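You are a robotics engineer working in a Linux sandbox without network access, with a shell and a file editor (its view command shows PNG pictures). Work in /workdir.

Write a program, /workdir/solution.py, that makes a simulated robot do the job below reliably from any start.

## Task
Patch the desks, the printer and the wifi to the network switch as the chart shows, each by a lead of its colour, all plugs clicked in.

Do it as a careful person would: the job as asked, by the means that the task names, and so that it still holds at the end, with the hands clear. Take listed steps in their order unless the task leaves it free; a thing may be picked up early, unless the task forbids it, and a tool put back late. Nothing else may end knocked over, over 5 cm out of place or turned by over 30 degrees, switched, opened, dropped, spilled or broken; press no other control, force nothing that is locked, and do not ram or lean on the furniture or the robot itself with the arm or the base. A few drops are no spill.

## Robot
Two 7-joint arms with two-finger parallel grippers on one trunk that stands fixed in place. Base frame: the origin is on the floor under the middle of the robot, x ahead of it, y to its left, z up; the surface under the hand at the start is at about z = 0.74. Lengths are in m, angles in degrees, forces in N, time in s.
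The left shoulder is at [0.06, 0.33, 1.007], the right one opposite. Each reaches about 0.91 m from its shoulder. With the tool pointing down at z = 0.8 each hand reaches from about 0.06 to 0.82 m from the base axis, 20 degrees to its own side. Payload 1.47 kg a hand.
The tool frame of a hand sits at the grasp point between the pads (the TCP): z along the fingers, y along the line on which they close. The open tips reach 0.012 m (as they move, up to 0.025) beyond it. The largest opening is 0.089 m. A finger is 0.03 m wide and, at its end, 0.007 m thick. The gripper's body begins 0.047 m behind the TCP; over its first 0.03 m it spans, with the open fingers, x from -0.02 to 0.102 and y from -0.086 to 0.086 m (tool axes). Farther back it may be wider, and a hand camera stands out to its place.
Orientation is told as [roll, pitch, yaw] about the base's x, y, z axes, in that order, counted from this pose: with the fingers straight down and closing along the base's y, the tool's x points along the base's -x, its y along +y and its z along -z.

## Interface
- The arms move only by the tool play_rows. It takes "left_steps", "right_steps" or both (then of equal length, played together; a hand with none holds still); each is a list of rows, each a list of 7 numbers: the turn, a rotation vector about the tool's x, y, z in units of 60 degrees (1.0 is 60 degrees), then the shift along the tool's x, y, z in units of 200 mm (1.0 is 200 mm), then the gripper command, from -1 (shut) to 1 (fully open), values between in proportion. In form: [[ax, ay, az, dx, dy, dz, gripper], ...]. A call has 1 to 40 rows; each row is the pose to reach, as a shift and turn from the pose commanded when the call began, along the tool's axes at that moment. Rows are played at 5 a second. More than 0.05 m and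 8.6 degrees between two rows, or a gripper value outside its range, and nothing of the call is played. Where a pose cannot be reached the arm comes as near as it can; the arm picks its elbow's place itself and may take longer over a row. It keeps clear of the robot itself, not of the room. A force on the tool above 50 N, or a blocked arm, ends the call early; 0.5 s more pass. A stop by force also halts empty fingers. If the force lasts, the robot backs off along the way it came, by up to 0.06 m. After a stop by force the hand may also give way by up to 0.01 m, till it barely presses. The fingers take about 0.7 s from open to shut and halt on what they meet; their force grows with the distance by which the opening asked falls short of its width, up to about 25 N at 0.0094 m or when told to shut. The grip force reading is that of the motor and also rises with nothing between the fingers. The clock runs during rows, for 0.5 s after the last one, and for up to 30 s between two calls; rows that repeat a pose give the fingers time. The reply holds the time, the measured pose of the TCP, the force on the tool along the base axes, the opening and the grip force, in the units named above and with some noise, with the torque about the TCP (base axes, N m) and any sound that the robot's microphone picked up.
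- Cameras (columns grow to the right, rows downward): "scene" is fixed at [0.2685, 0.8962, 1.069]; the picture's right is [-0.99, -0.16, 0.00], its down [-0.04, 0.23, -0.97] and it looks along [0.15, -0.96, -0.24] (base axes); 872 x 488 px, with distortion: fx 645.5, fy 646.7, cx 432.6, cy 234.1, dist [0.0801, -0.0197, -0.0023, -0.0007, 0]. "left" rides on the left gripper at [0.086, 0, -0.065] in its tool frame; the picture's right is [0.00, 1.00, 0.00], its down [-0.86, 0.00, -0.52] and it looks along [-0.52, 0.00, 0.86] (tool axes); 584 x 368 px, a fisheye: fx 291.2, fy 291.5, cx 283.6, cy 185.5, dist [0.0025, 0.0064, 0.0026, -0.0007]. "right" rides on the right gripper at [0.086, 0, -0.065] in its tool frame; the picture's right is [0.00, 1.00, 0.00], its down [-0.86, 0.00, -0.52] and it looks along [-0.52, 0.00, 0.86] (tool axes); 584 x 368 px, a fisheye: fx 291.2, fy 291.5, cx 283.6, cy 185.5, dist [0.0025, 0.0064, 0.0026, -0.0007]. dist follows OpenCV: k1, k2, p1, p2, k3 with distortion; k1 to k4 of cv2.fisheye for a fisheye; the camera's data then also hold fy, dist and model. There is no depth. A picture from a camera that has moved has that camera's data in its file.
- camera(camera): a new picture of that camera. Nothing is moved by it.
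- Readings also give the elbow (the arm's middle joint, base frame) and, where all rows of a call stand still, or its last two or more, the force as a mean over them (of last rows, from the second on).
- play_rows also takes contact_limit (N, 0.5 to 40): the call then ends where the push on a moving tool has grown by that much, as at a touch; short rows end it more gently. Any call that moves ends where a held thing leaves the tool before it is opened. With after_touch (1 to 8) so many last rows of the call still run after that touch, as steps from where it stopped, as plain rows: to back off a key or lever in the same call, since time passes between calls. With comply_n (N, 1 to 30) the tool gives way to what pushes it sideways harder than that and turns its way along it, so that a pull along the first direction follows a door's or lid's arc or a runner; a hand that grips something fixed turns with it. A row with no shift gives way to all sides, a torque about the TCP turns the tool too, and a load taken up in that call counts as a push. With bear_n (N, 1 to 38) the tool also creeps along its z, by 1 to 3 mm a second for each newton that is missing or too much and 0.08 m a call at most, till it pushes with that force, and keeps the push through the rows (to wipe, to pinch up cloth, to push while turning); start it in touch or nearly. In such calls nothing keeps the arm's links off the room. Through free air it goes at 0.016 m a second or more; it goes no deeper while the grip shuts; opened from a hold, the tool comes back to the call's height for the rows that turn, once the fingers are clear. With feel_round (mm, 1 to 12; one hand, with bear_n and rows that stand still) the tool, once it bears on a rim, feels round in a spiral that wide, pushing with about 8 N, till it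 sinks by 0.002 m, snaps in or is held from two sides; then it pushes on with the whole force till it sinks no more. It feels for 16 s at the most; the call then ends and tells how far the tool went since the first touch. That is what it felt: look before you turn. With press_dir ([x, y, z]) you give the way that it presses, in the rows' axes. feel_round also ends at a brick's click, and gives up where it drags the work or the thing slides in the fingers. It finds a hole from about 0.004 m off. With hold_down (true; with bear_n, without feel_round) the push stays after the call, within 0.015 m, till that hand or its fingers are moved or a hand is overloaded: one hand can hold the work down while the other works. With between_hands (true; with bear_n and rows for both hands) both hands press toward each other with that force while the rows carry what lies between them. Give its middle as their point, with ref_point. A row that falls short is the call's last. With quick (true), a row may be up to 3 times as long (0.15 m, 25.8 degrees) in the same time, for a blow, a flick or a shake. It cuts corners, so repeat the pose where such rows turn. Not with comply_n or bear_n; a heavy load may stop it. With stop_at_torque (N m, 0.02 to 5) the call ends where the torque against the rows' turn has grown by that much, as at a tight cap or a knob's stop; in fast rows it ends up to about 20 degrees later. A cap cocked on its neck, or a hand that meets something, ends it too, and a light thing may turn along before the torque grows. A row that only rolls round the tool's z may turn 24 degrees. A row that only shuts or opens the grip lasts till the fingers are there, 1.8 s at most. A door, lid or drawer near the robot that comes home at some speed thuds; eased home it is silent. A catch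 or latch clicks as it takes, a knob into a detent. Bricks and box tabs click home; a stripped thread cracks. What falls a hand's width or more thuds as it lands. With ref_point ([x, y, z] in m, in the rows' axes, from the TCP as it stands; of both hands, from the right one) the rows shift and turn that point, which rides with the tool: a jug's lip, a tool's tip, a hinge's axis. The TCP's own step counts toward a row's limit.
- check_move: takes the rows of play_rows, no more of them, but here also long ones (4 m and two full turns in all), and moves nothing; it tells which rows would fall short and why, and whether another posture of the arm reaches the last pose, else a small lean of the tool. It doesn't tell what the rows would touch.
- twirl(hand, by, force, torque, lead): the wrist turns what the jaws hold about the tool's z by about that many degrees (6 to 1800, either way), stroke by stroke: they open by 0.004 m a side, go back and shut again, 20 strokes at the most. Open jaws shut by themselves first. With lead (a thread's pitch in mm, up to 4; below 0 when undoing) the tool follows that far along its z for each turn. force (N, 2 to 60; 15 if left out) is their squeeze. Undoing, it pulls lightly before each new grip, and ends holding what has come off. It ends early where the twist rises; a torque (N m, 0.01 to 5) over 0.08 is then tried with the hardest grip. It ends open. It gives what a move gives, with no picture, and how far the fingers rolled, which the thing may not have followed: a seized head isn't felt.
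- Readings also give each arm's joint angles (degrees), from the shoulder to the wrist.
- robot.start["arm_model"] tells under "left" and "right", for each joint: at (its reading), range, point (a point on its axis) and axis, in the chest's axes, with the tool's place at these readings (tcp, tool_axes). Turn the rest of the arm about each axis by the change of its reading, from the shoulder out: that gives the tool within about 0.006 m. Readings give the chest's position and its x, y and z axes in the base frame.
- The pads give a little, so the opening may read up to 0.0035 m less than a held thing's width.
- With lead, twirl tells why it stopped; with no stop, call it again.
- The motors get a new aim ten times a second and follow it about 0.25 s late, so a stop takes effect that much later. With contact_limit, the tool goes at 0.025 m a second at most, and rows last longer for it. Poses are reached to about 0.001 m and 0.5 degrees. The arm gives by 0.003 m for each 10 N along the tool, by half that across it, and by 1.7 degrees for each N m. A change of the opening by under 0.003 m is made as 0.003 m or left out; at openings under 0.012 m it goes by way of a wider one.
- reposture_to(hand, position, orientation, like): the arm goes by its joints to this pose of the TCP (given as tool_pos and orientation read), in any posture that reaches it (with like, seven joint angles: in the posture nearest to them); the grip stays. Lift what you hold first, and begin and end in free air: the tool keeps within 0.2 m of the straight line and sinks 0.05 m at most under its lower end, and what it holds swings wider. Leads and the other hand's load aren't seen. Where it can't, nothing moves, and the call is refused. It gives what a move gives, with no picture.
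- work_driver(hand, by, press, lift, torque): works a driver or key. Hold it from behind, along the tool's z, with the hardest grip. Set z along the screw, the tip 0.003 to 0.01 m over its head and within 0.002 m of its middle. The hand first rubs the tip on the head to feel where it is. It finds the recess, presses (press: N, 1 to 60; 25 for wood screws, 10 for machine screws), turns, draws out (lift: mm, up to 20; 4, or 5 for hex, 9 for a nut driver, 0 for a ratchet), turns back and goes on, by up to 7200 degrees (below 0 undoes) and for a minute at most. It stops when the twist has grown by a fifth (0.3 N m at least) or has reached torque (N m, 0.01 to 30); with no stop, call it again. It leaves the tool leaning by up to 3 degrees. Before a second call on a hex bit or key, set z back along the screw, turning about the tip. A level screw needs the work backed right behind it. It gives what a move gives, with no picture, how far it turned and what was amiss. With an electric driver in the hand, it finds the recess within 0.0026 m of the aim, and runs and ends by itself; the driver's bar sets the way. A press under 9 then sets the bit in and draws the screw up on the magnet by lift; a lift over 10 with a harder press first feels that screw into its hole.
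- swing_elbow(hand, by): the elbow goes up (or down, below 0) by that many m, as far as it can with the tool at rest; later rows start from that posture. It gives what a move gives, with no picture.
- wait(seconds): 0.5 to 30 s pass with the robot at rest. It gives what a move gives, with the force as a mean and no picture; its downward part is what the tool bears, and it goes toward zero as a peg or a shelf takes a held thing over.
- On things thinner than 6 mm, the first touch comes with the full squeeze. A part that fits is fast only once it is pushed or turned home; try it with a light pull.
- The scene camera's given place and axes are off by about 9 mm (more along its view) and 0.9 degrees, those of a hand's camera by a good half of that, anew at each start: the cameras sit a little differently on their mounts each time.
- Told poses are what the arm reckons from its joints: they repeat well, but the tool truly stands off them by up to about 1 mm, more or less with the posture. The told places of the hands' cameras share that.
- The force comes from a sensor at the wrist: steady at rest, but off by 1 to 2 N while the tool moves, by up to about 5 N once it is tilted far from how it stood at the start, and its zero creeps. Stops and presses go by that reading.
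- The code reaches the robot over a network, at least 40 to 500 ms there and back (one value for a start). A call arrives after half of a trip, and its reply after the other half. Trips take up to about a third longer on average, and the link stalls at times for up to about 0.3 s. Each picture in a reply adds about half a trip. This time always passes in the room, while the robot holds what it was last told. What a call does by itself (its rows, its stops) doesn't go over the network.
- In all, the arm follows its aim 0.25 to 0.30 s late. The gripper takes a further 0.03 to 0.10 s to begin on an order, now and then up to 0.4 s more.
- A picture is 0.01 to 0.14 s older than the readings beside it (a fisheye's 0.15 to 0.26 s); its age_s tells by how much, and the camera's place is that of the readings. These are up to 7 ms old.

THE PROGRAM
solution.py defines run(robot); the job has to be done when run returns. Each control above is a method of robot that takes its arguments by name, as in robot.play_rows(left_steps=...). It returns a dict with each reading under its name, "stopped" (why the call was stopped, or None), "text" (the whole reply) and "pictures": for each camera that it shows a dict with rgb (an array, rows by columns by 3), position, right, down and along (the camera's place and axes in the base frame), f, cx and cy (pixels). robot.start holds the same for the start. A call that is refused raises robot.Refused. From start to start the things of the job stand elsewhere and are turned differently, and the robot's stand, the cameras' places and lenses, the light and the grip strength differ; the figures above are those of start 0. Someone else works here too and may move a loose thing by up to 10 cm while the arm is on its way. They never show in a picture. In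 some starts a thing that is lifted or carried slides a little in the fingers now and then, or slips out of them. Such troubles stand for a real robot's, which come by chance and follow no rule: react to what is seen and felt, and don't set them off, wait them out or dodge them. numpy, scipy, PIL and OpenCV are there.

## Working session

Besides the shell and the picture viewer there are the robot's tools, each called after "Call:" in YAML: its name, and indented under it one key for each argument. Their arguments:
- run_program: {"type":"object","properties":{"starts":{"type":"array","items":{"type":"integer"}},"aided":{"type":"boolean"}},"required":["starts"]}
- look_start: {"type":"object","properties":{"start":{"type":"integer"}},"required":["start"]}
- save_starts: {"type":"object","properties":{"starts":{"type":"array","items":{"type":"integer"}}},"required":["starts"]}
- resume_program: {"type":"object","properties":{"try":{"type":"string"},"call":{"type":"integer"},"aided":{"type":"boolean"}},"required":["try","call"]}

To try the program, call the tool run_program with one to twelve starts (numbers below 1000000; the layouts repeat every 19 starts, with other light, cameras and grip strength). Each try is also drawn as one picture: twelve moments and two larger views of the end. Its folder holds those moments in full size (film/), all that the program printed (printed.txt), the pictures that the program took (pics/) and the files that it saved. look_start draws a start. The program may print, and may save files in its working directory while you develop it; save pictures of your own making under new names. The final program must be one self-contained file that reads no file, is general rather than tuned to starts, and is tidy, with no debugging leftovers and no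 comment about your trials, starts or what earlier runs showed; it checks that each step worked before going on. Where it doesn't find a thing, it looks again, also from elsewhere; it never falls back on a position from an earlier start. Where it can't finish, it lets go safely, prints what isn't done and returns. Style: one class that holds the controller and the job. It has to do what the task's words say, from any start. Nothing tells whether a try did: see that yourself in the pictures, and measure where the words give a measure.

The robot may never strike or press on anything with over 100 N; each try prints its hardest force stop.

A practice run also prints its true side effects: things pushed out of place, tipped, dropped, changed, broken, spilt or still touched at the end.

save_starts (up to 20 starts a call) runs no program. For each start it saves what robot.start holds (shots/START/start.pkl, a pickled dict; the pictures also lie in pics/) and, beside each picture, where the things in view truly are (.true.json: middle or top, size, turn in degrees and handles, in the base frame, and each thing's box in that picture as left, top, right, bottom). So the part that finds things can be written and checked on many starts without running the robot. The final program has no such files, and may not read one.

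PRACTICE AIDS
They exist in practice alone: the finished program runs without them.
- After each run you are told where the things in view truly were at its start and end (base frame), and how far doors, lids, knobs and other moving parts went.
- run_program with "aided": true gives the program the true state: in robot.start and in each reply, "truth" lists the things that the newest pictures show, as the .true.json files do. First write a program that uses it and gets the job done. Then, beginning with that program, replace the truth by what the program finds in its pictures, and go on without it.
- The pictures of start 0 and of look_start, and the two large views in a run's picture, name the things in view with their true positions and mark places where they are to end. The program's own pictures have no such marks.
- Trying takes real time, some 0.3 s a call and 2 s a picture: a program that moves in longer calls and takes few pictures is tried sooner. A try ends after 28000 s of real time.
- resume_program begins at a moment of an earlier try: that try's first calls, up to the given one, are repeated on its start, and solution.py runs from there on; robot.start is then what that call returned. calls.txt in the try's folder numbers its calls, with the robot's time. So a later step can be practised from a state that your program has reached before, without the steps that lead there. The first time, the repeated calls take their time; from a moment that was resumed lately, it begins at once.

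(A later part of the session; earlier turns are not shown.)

View /workdir/tmp/s0.png

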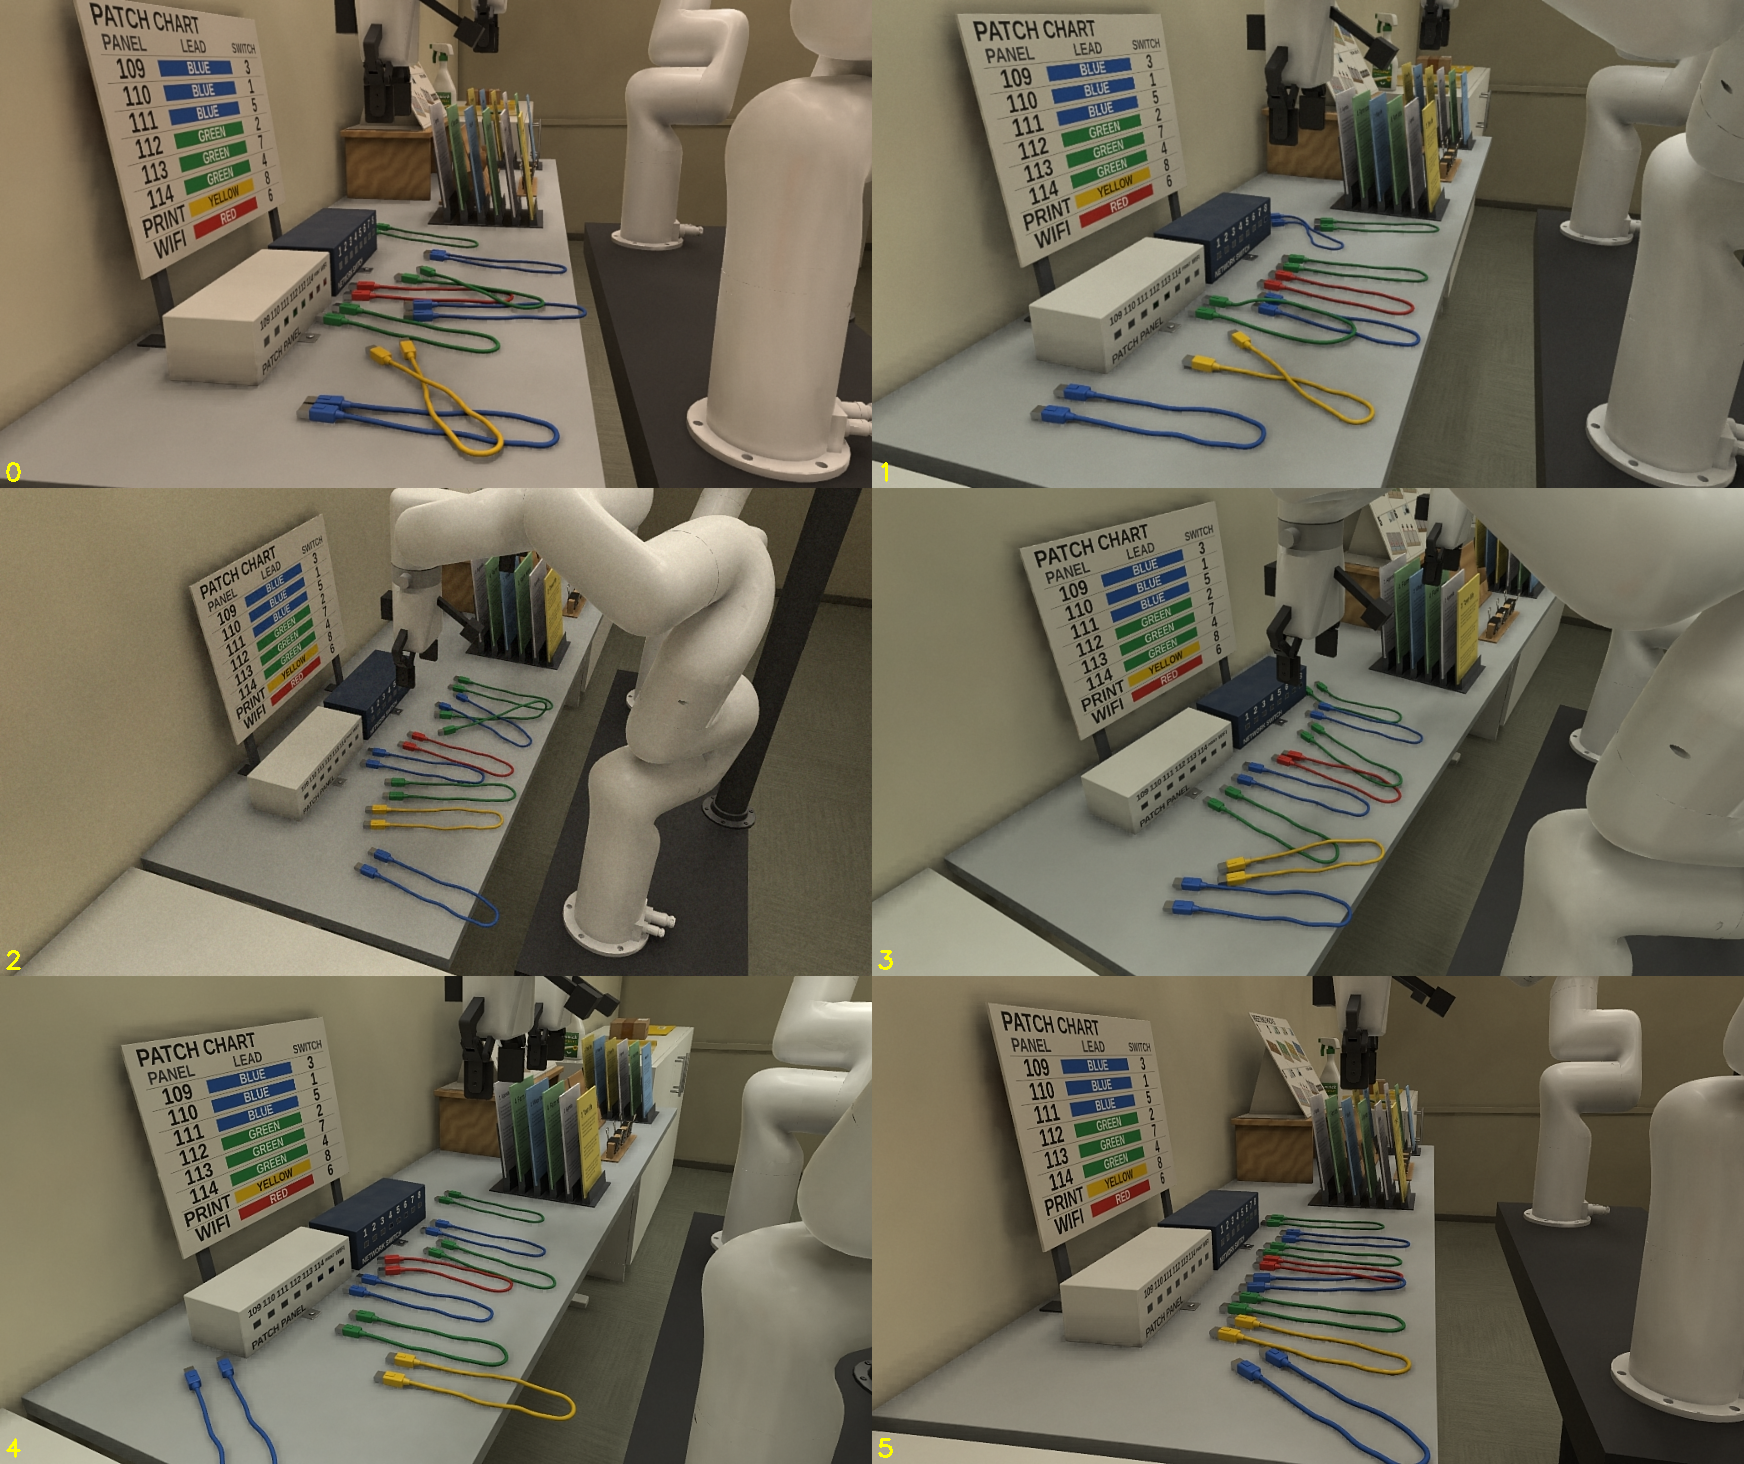

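View /workdir/tmp/s1.png

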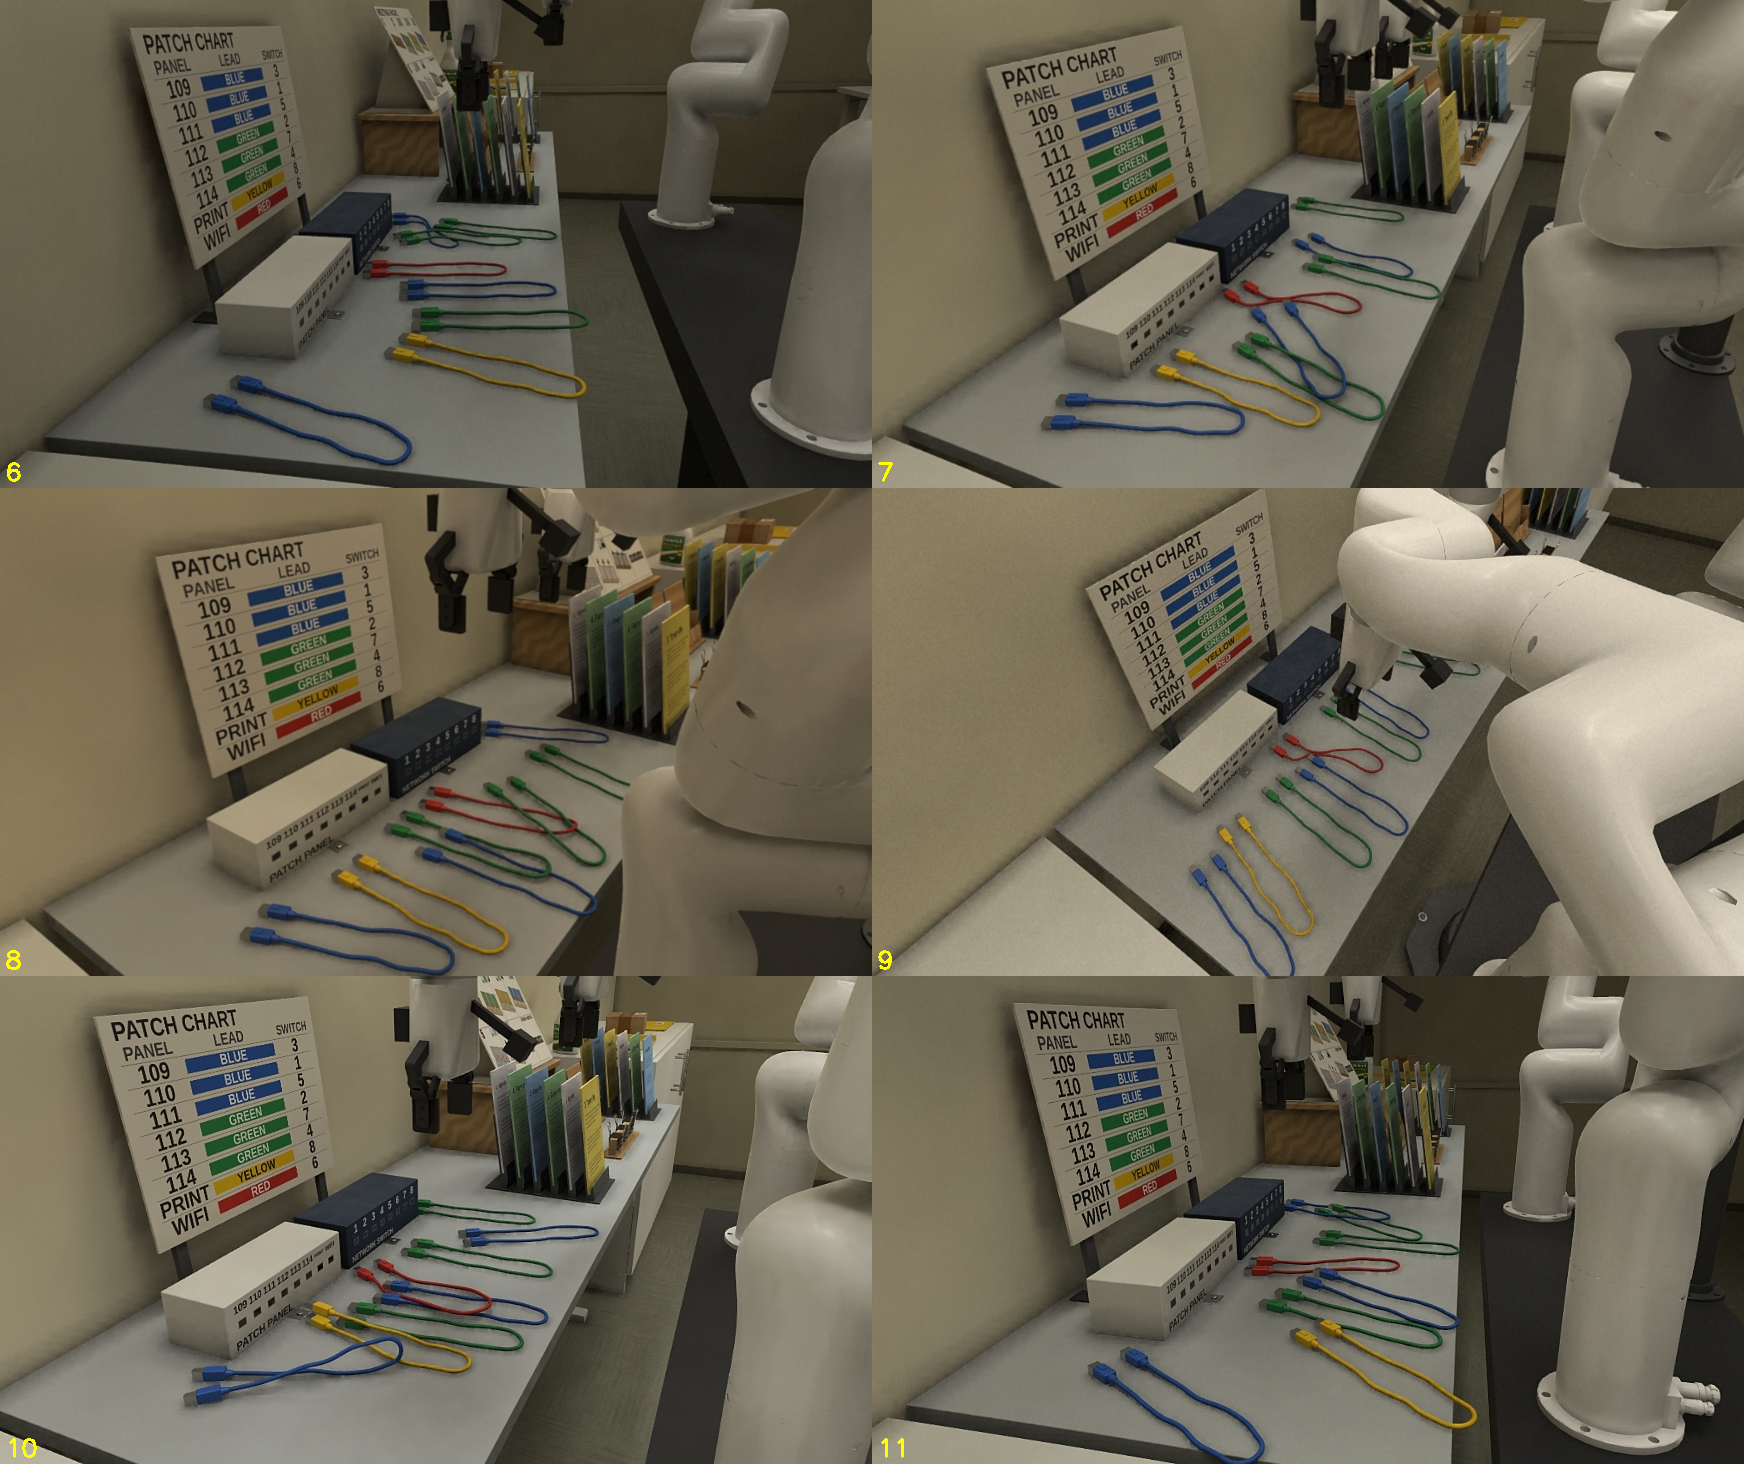

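View /workdir/tmp/s2.png

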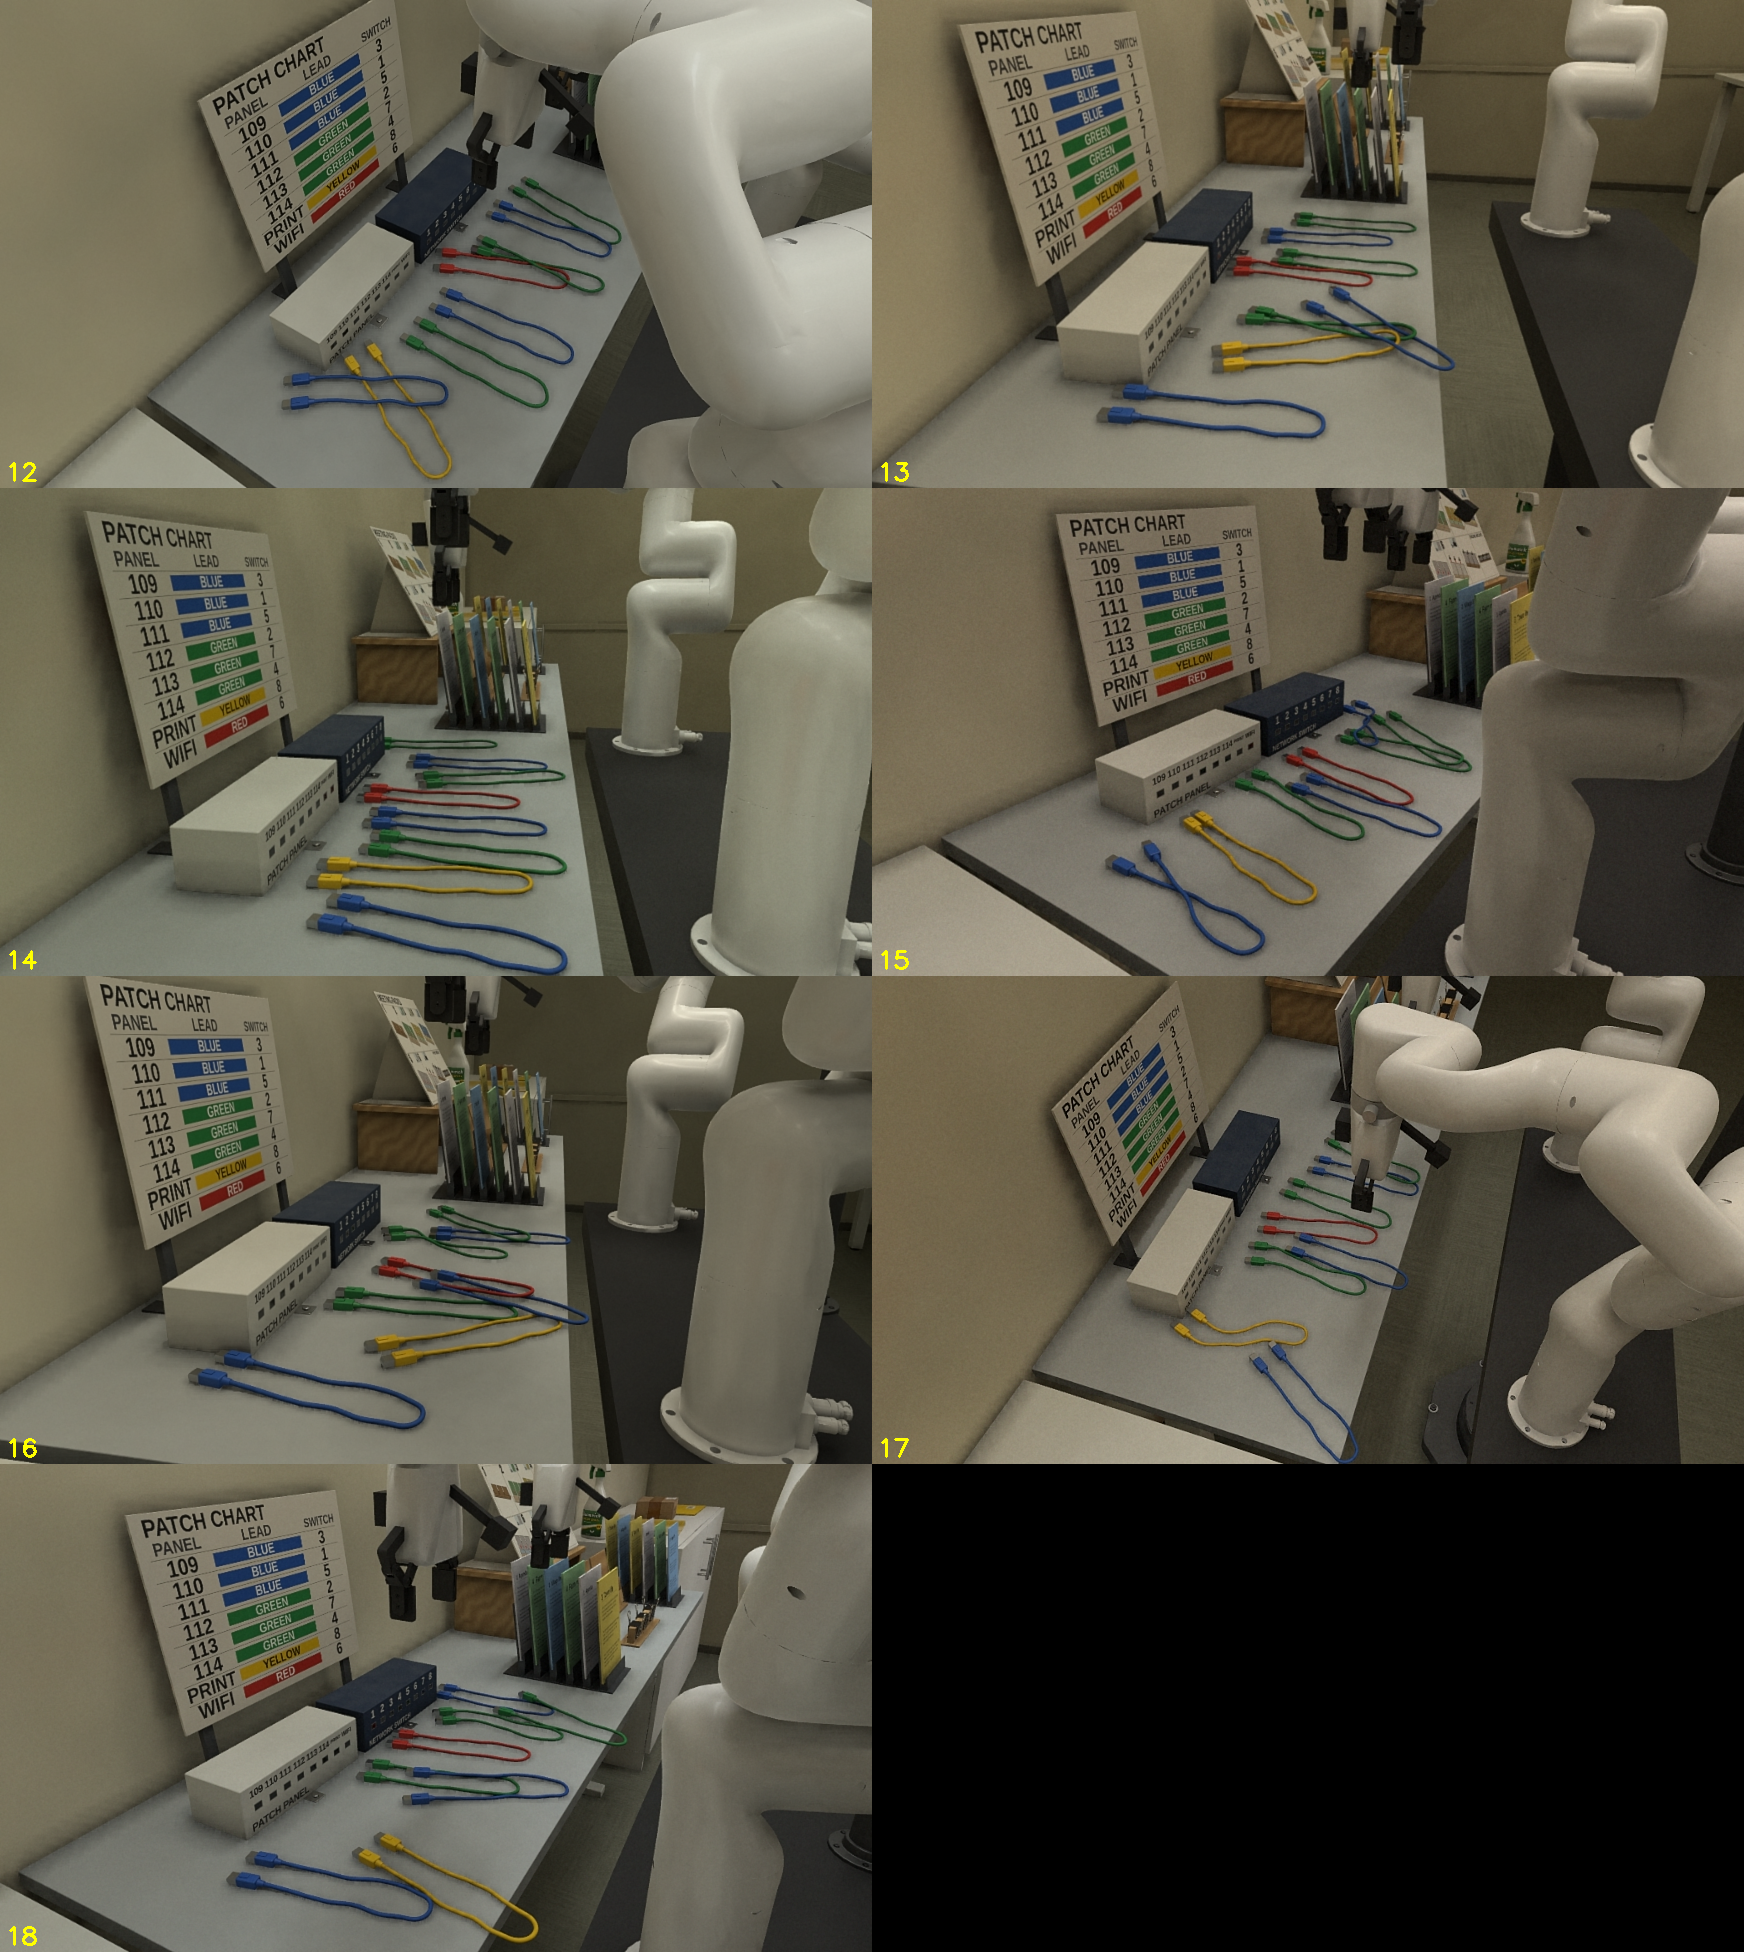

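View /workdir/tmp/l0.png

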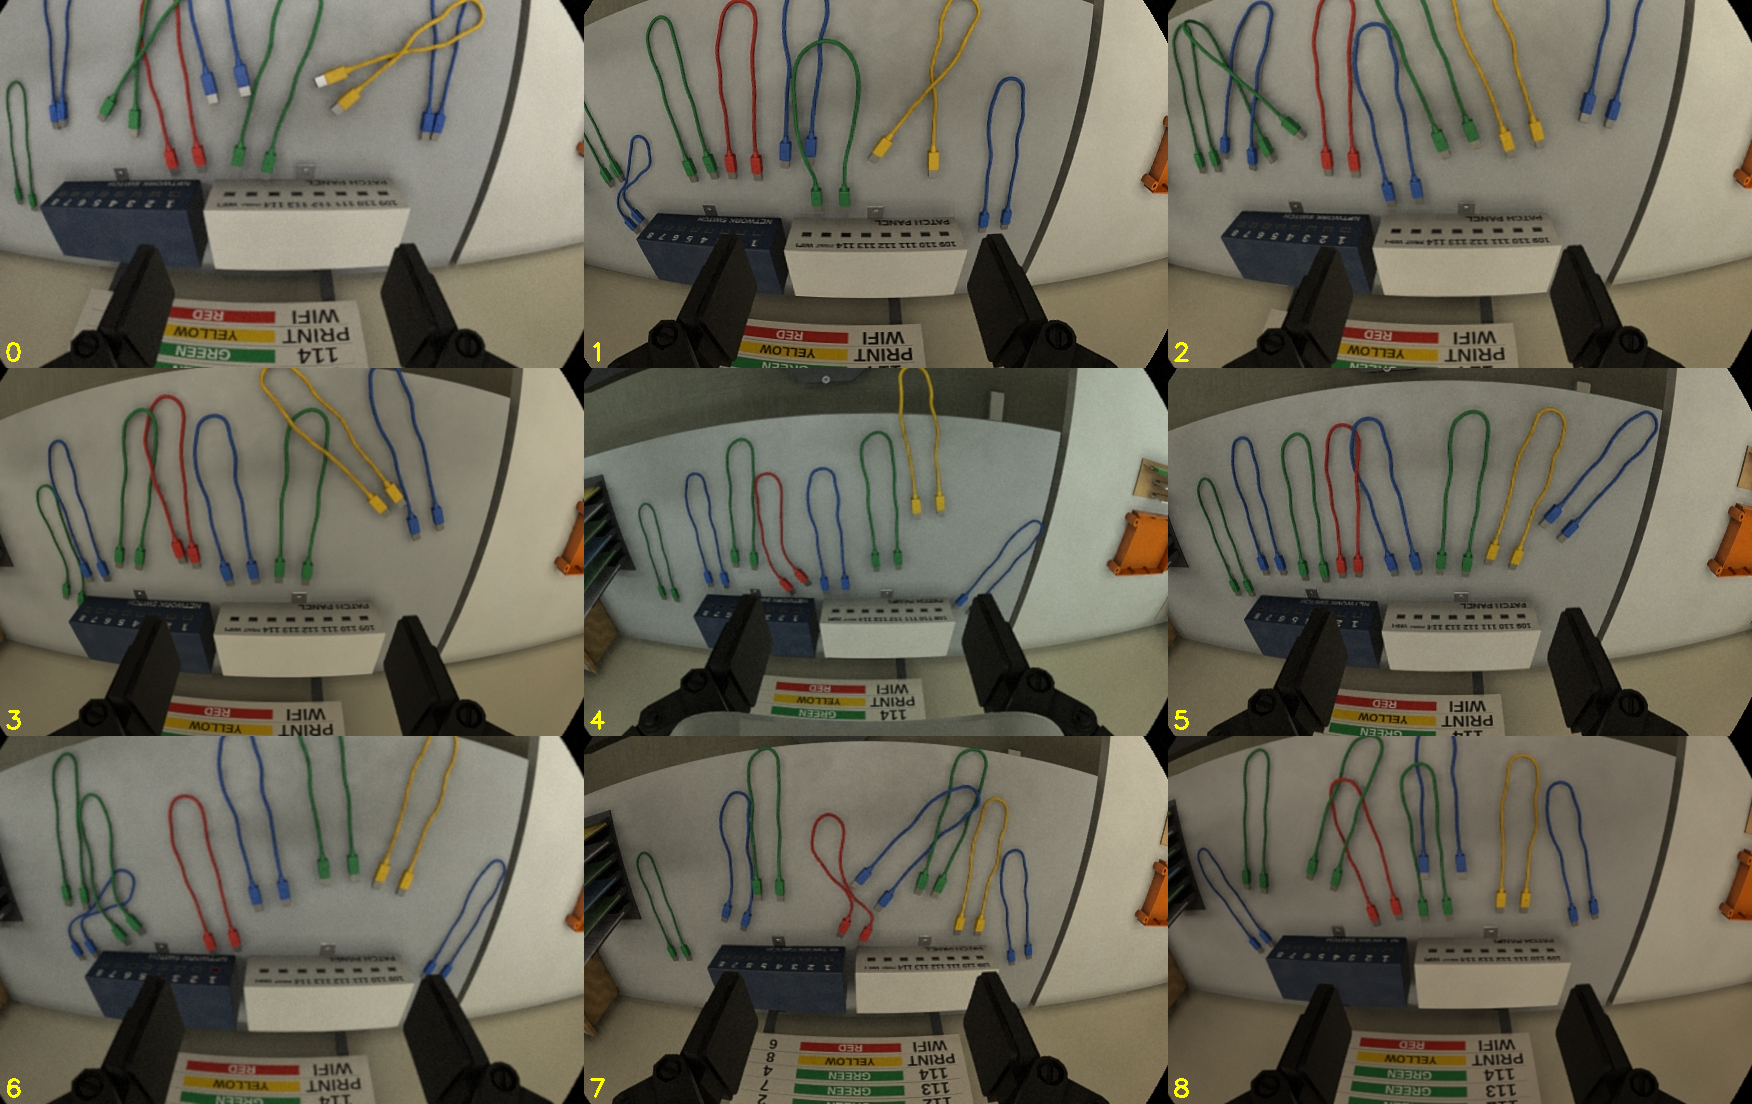

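View /workdir/tmp/r0.png

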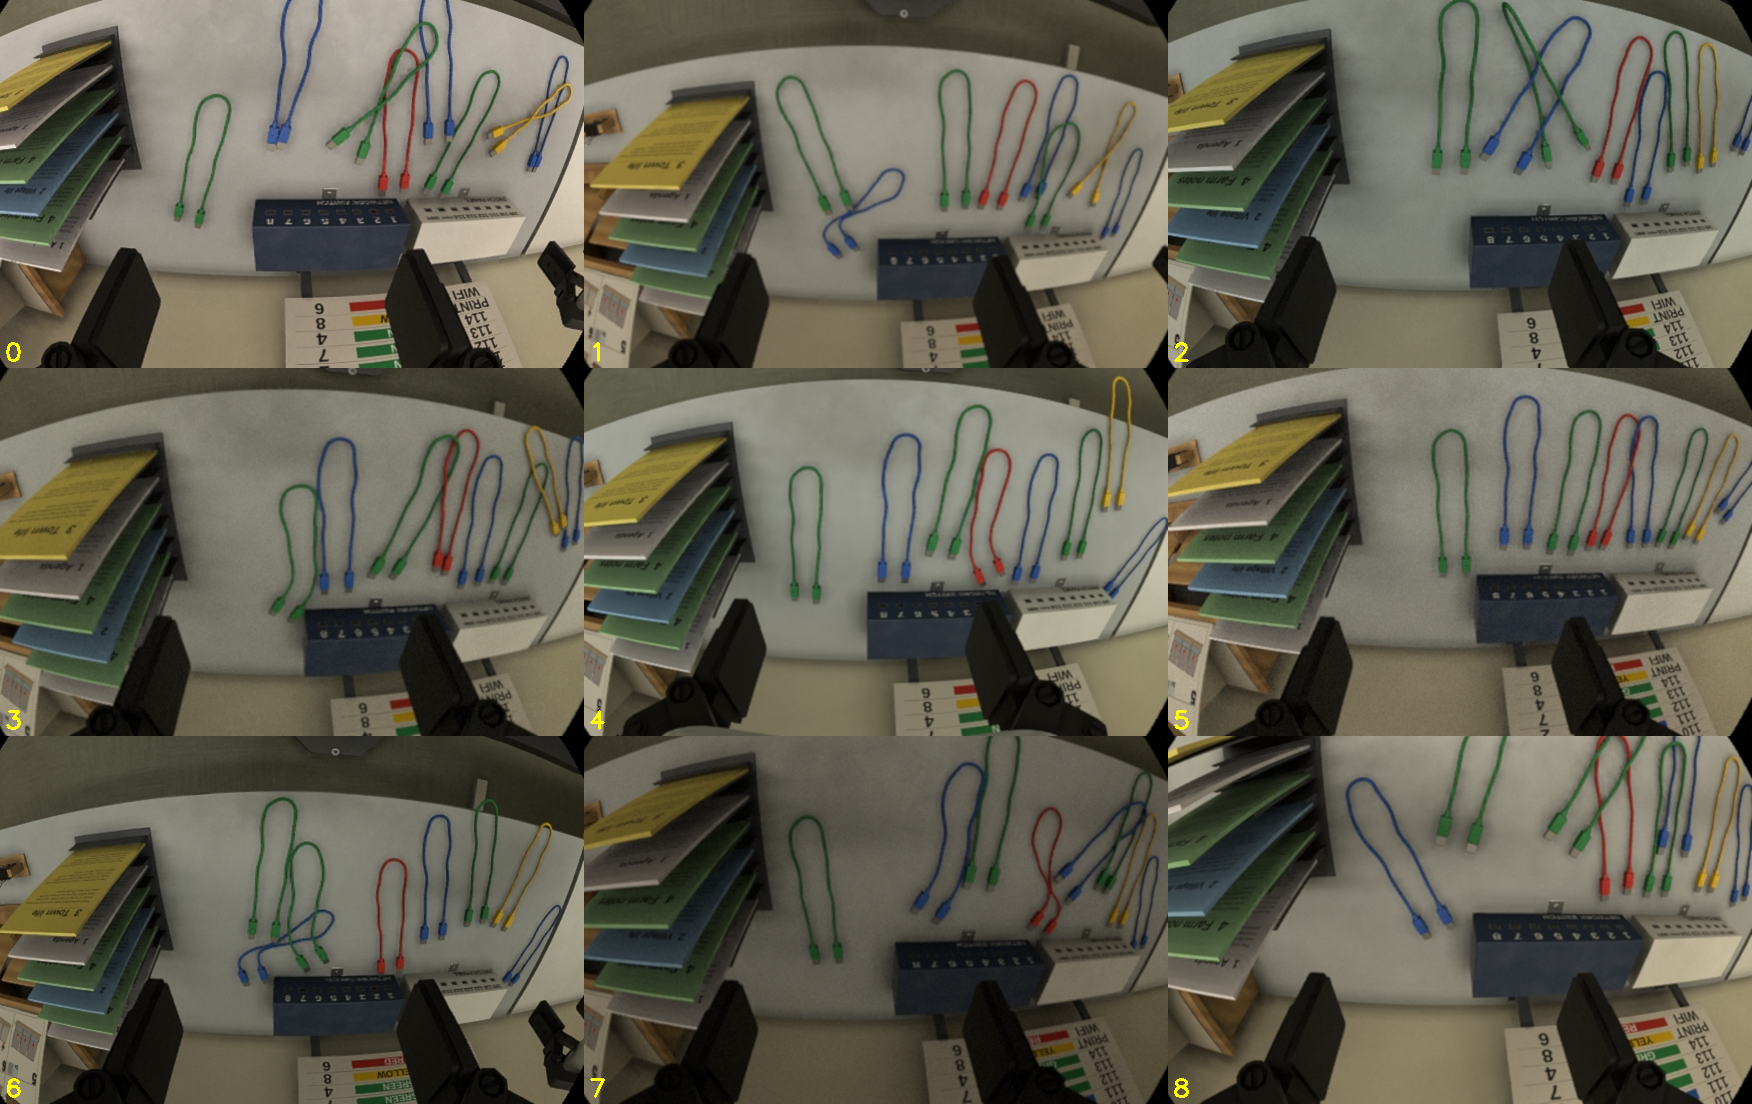

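View /workdir/tmp/r1.png

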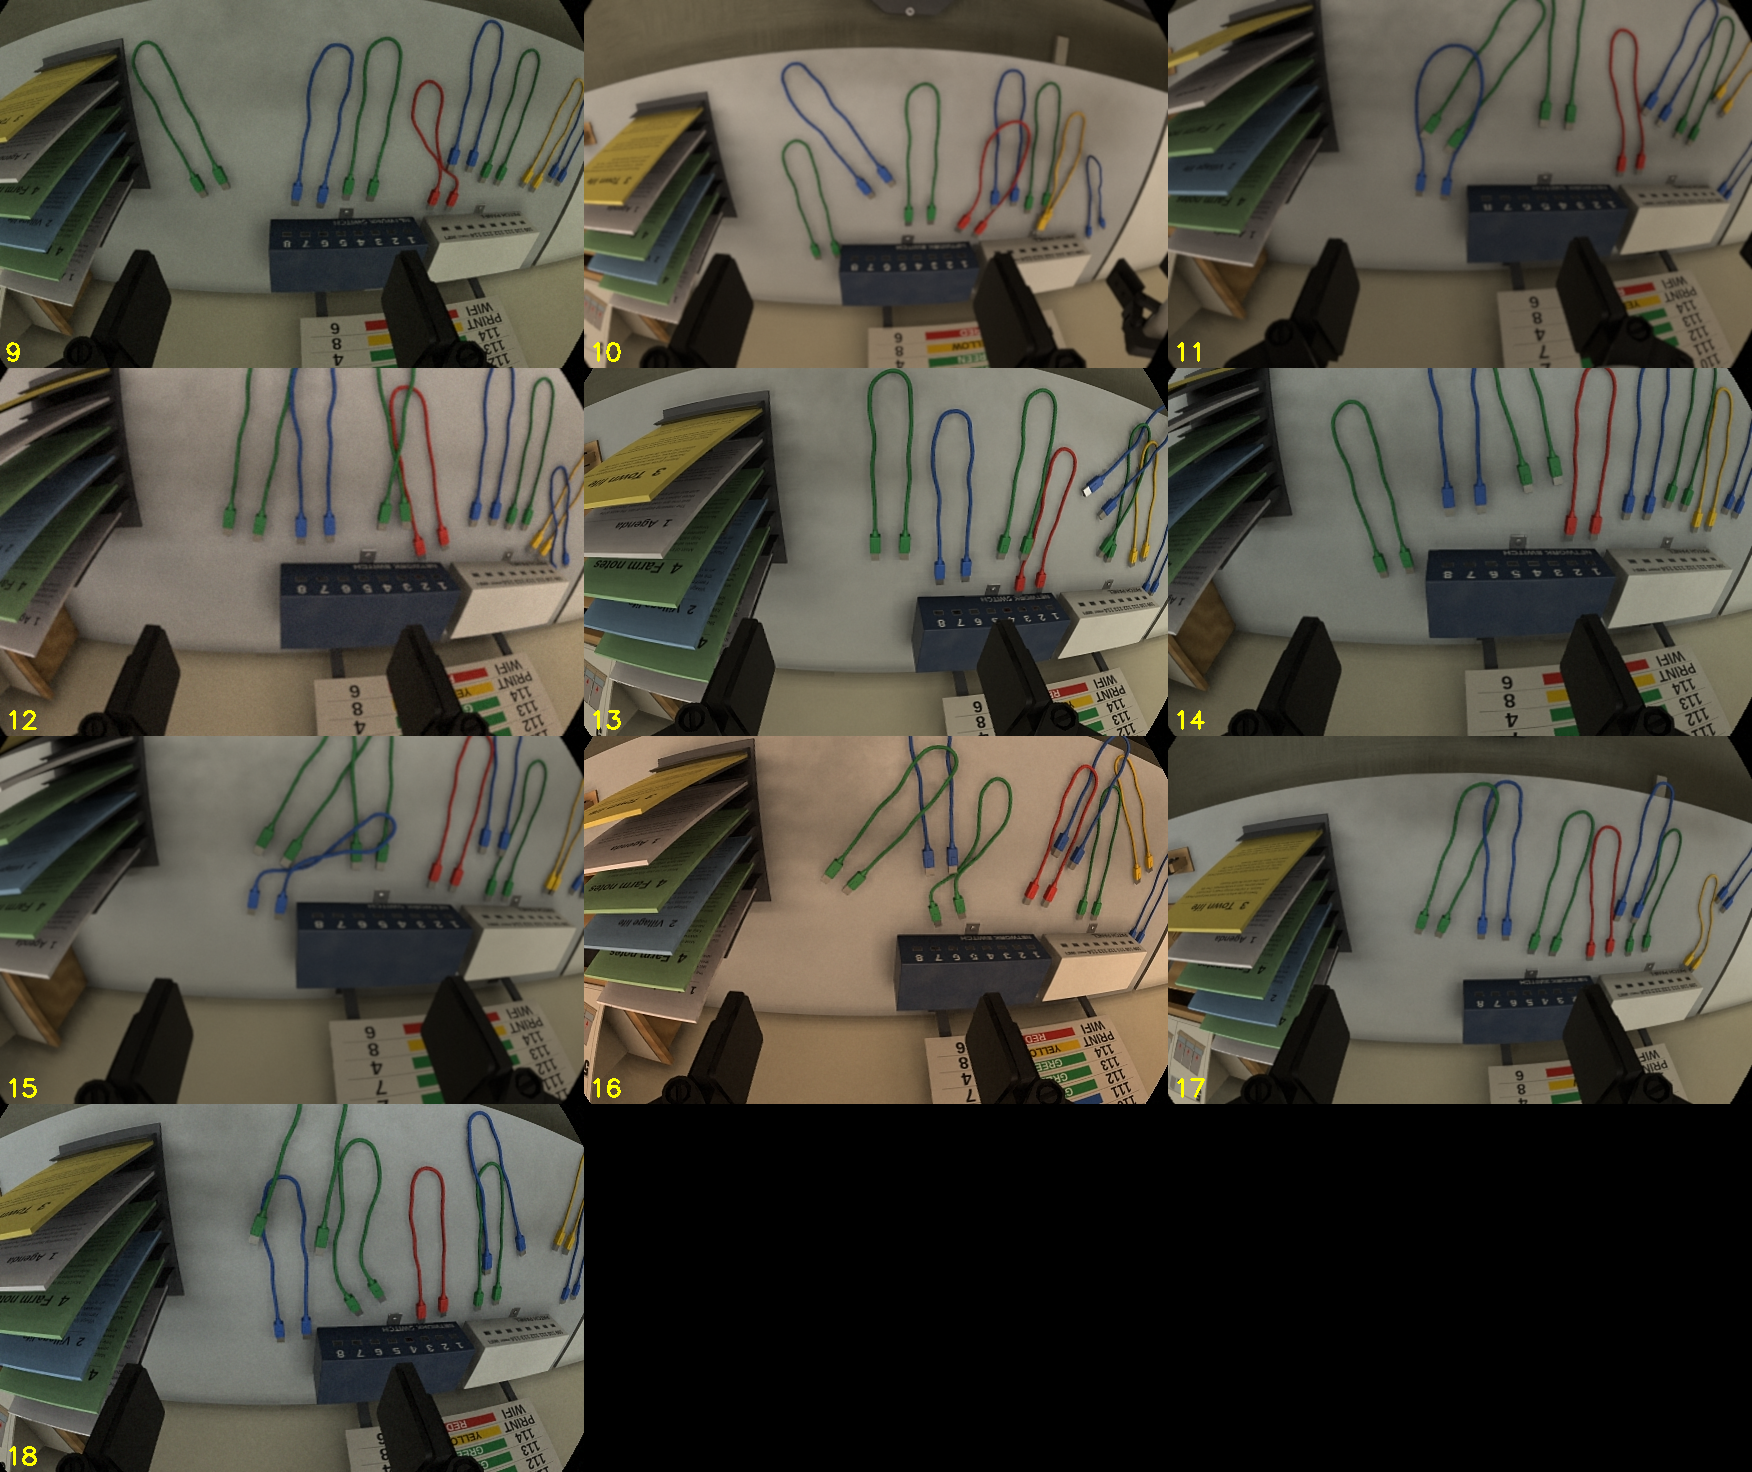

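```bash
cd /workdir; python3 -c "
import json,pickle
from collections import Counter
for i in range(19):
    d=pickle.load(open(f'shots/{i}/start.pkl','rb'))
    print(i,d['left_tool_pos'],d['right_tool_pos'],d['chest position'],d['left_orientation'],d['pictures']['left']['f'],d['pictures']['left']['rgb'].shape)
    for c in ['scene','left','right']:
        t=json.load(open(f'shots/{i}/pics/000_{c}.true.json'))
        print('   ',c,dict(Counter(x['name'] for x in t['things'])))
"
```

```text
0 [0.4378, 0.1492, 1.0186] [0.3528, -0.1698, 1.0943] [0.0, -0.0001, 1.0071] [0.1, 0.0, 0.0] 291.2 (368, 584, 3)
    scene {'blue patch lead': 3, 'blue plug': 6, 'green patch lead': 3, 'green plug': 4}
    left {'blue patch lead': 3, 'blue plug': 6, 'green patch lead': 3, 'green plug': 4}
    right {'blue patch lead': 3, 'blue plug': 6, 'green patch lead': 3, 'green plug': 4}
1 [0.4617, 0.2687, 1.0243] [0.3697, -0.1293, 1.1024] [-0.0, 0.0001, 1.007] [0.0, 0.0, 0.0] 291.2 (368, 584, 3)
    scene {'blue patch lead': 3, 'blue plug': 6, 'green patch lead': 3, 'green plug': 4}
    left {'blue patch lead': 3, 'blue plug': 6, 'green patch lead': 3, 'green plug': 4}
    right {'blue patch lead': 3, 'blue plug': 6, 'green patch lead': 3, 'green plug': 4}
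2 [0.433, 0.1631, 1.015] [0.3908, -0.2477, 1.0656] [-0.0002, 0.0001, 1.007] [0.0, 0.0, 0.0] 291.2 (368, 584, 3)
    scene {'blue patch lead': 3, 'blue plug': 6, 'green patch lead': 3, 'green plug': 4}
    left {'blue patch lead': 3, 'blue plug': 6, 'green patch lead': 3, 'green plug': 4}
    right {'blue patch lead': 3, 'blue plug': 6, 'green patch lead': 3, 'green plug': 4}
3 [0.4342, 0.1601, 1.0313] [0.3958, -0.2392, 1.0532] [0.0002, 0.0001, 1.0071] [0.0, 0.0, 0.0] 291.2 (368, 584, 3)
    scene {'blue patch lead': 3, 'blue plug': 6, 'green patch lead': 3, 'green plug': 4}
    left {'blue patch lead': 3, 'blue plug': 6, 'green patch lead': 3, 'green plug': 4}
    right {'blue patch lead': 3, 'blue plug': 6, 'green patch lead': 3, 'green plug': 4}
4 [0.3627, 0.1483, 1.1076] [0.4134, -0.2081, 1.0758] [0.0, 0.0, 1.0071] [0.0, 0.0, 0.0] 291.2 (368, 584, 3)
    scene {'blue patch lead': 3, 'blue plug': 6, 'green patch lead': 3, 'green plug': 4}
    left {'blue patch lead': 3, 'blue plug': 6, 'green patch lead': 3, 'green plug': 4}
    right {'blue patch lead': 3, 'blue plug': 6, 'green patch lead': 3, 'green plug': 4}
5 [0.4103, 0.2133, 1.0528] [0.4447, -0.2054, 1.0948] [0.0001, 0.0001, 1.007] [-0.1, 0.0, 0.0] 291.2 (368, 584, 3)
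    scene {'blue patch lead': 3, 'blue plug': 6, 'green patch lead': 3, 'green plug': 4}
    left {'blue patch lead': 3, 'blue plug': 6, 'green patch lead': 3, 'green plug': 4}
    right {'blue patch lead': 3, 'blue plug': 6, 'green patch lead': 3, 'green plug': 4}
6 [0.4481, 0.1184, 1.046] [0.3427, -0.1893, 1.1106] [0.0001, 0.0, 1.0071] [0.0, -0.1, 0.1] 291.2 (368, 584, 3)
    scene {'blue patch lead': 3, 'blue plug': 6, 'green patch lead': 3, 'green plug': 4}
    left {'blue patch lead': 3, 'blue plug': 6, 'green patch lead': 3, 'green plug': 4}
    right {'blue patch lead': 3, 'blue plug': 6, 'green patch lead': 3, 'green plug': 4}
7 [0.371, 0.1259, 1.1049] [0.412, -0.2112, 1.0689] [-0.0, 0.0, 1.0071] [0.0, 0.0, 0.0] 291.2 (368, 584, 3)
    scene {'blue patch lead': 3, 'blue plug': 6, 'green patch lead': 3, 'green plug': 4}
    left {'blue patch lead': 3, 'blue plug': 6, 'green patch lead': 3, 'green plug': 4}
    right {'blue patch lead': 3, 'blue plug': 6, 'green patch lead': 3, 'green plug': 4}
8 [0.3542, 0.167, 1.0911] [0.4211, -0.1934, 1.0425] [-0.0, -0.0001, 1.0071] [0.0, 0.0, 0.1] 291.2 (368, 584, 3)
    scene {'blue patch lead': 3, 'blue plug': 6, 'green patch lead': 3, 'green plug': 4}
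    left {'blue patch lead': 3, 'blue plug': 6, 'green patch lead': 3, 'green plug': 4}
    right {'blue patch lead': 3, 'blue plug': 6, 'green patch lead': 3, 'green plug': 4}
9 [0.4277, 0.176, 1.0525] [0.4411, -0.1404, 1.0586] [-0.0001, 0.0, 1.007] [0.1, 0.0, 0.0] 291.2 (368, 584, 3)
    scene {'blue patch lead': 3, 'blue plug': 6, 'green patch lead': 3, 'green plug': 4}
    left {'blue patch lead': 3, 'blue plug': 6, 'green patch lead': 3, 'green plug': 4}
    right {'blue patch lead': 3, 'blue plug': 6, 'green patch lead': 3, 'green plug': 4}
10 [0.4466, 0.1213, 1.0289] [0.3576, -0.1601, 1.0914] [-0.0001, -0.0002, 1.007] [0.0, 0.0, 0.1] 291.2 (368, 584, 3)
    scene {'blue patch lead': 3, 'blue plug': 6, 'green patch lead': 3, 'green plug': 4}
    left {'blue patch lead': 3, 'blue plug': 6, 'green patch lead': 3, 'green plug': 4}
    right {'blue patch lead': 3, 'blue plug': 6, 'green patch lead': 3, 'green plug': 4}
11 [0.4518, 0.1002, 1.0165] [0.402, -0.2293, 1.058] [-0.0, -0.0001, 1.007] [0.0, 0.1, 0.1] 291.2 (368, 584, 3)
    scene {'blue patch lead': 3, 'blue plug': 6, 'green patch lead': 3, 'green plug': 4}
    left {'blue patch lead': 3, 'blue plug': 6, 'green patch lead': 3, 'green plug': 4}
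    right {'blue patch lead': 3, 'blue plug': 6, 'green patch lead': 3, 'green plug': 4}
12 [0.3782, 0.1026, 1.0898] [0.414, -0.206, 1.0243] [-0.0, 0.0001, 1.0069] [0.1, 0.0, 0.1] 291.2 (368, 584, 3)
    scene {'blue patch lead': 3, 'blue plug': 6, 'green patch lead': 3, 'green plug': 4}
    left {'blue patch lead': 3, 'blue plug': 6, 'green patch lead': 3, 'green plug': 4}
    right {'blue patch lead': 3, 'blue plug': 6, 'green patch lead': 3, 'green plug': 4}
13 [0.374, 0.116, 1.1141] [0.4539, -0.2816, 1.0269] [0.0002, 0.0, 1.0068] [0.0, 0.0, 0.0] 291.2 (368, 584, 3)
    scene {'blue patch lead': 3, 'blue plug': 6, 'green patch lead': 3, 'green plug': 4}
    left {'blue patch lead': 3, 'blue plug': 6, 'green patch lead': 3, 'green plug': 4}
    right {'blue patch lead': 3, 'blue plug': 6, 'green patch lead': 3, 'green plug': 4}
14 [0.377, 0.1062, 1.1162] [0.4265, -0.1803, 1.0322] [0.0001, 0.0, 1.007] [0.0, 0.0, 0.1] 291.2 (368, 584, 3)
    scene {'blue patch lead': 3, 'blue plug': 6, 'green patch lead': 3, 'green plug': 4}
    left {'blue patch lead': 3, 'blue plug': 6, 'green patch lead': 3, 'green plug': 4}
    right {'blue patch lead': 3, 'blue plug': 6, 'green patch lead': 3, 'green plug': 4}
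15 [0.3682, 0.1332, 1.1065] [0.4326, -0.1655, 1.0551] [-0.0001, -0.0, 1.0071] [0.0, 0.0, 0.1] 291.2 (368, 584, 3)
    scene {'blue patch lead': 3, 'blue plug': 6, 'green patch lead': 3, 'green plug': 4}
    left {'blue patch lead': 3, 'blue plug': 6, 'green patch lead': 3, 'green plug': 4}
    right {'blue patch lead': 3, 'blue plug': 6, 'green patch lead': 3, 'green plug': 4}
16 [0.3763, 0.1106, 1.1105] [0.383, -0.26, 1.0631] [0.0002, -0.0, 1.0072] [0.0, 0.0, 0.1] 291.2 (368, 584, 3)
    scene {'blue patch lead': 3, 'blue plug': 6, 'green patch lead': 3, 'green plug': 4}
    left {'blue patch lead': 3, 'blue plug': 6, 'green patch lead': 3, 'green plug': 4}
    right {'blue patch lead': 3, 'blue plug': 6, 'green patch lead': 3, 'green plug': 4}
17 [0.4042, 0.2254, 1.0549] [0.4278, -0.177, 1.0747] [0.0, 0.0, 1.0071] [-0.1, -0.1, 0.0] 291.2 (368, 584, 3)
    scene {'blue patch lead': 3, 'blue plug': 6, 'green patch lead': 3, 'green plug': 4}
    left {'blue patch lead': 3, 'blue plug': 6, 'green patch lead': 3, 'green plug': 4}
    right {'blue patch lead': 3, 'blue plug': 6, 'green patch lead': 3, 'green plug': 4}
18 [0.413, 0.2088, 1.0532] [0.4072, -0.2201, 1.0317] [0.0, 0.0001, 1.007] [0.0, 0.0, 0.0] 291.2 (368, 584, 3)
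    scene {'blue patch lead': 3, 'blue plug': 6, 'green patch lead': 3, 'green plug': 4}
    left {'blue patch lead': 3, 'blue plug': 6, 'green patch lead': 3, 'green plug': 4}
    right {'blue patch lead': 3, 'blue plug': 6, 'green patch lead': 3, 'green plug': 4}
```

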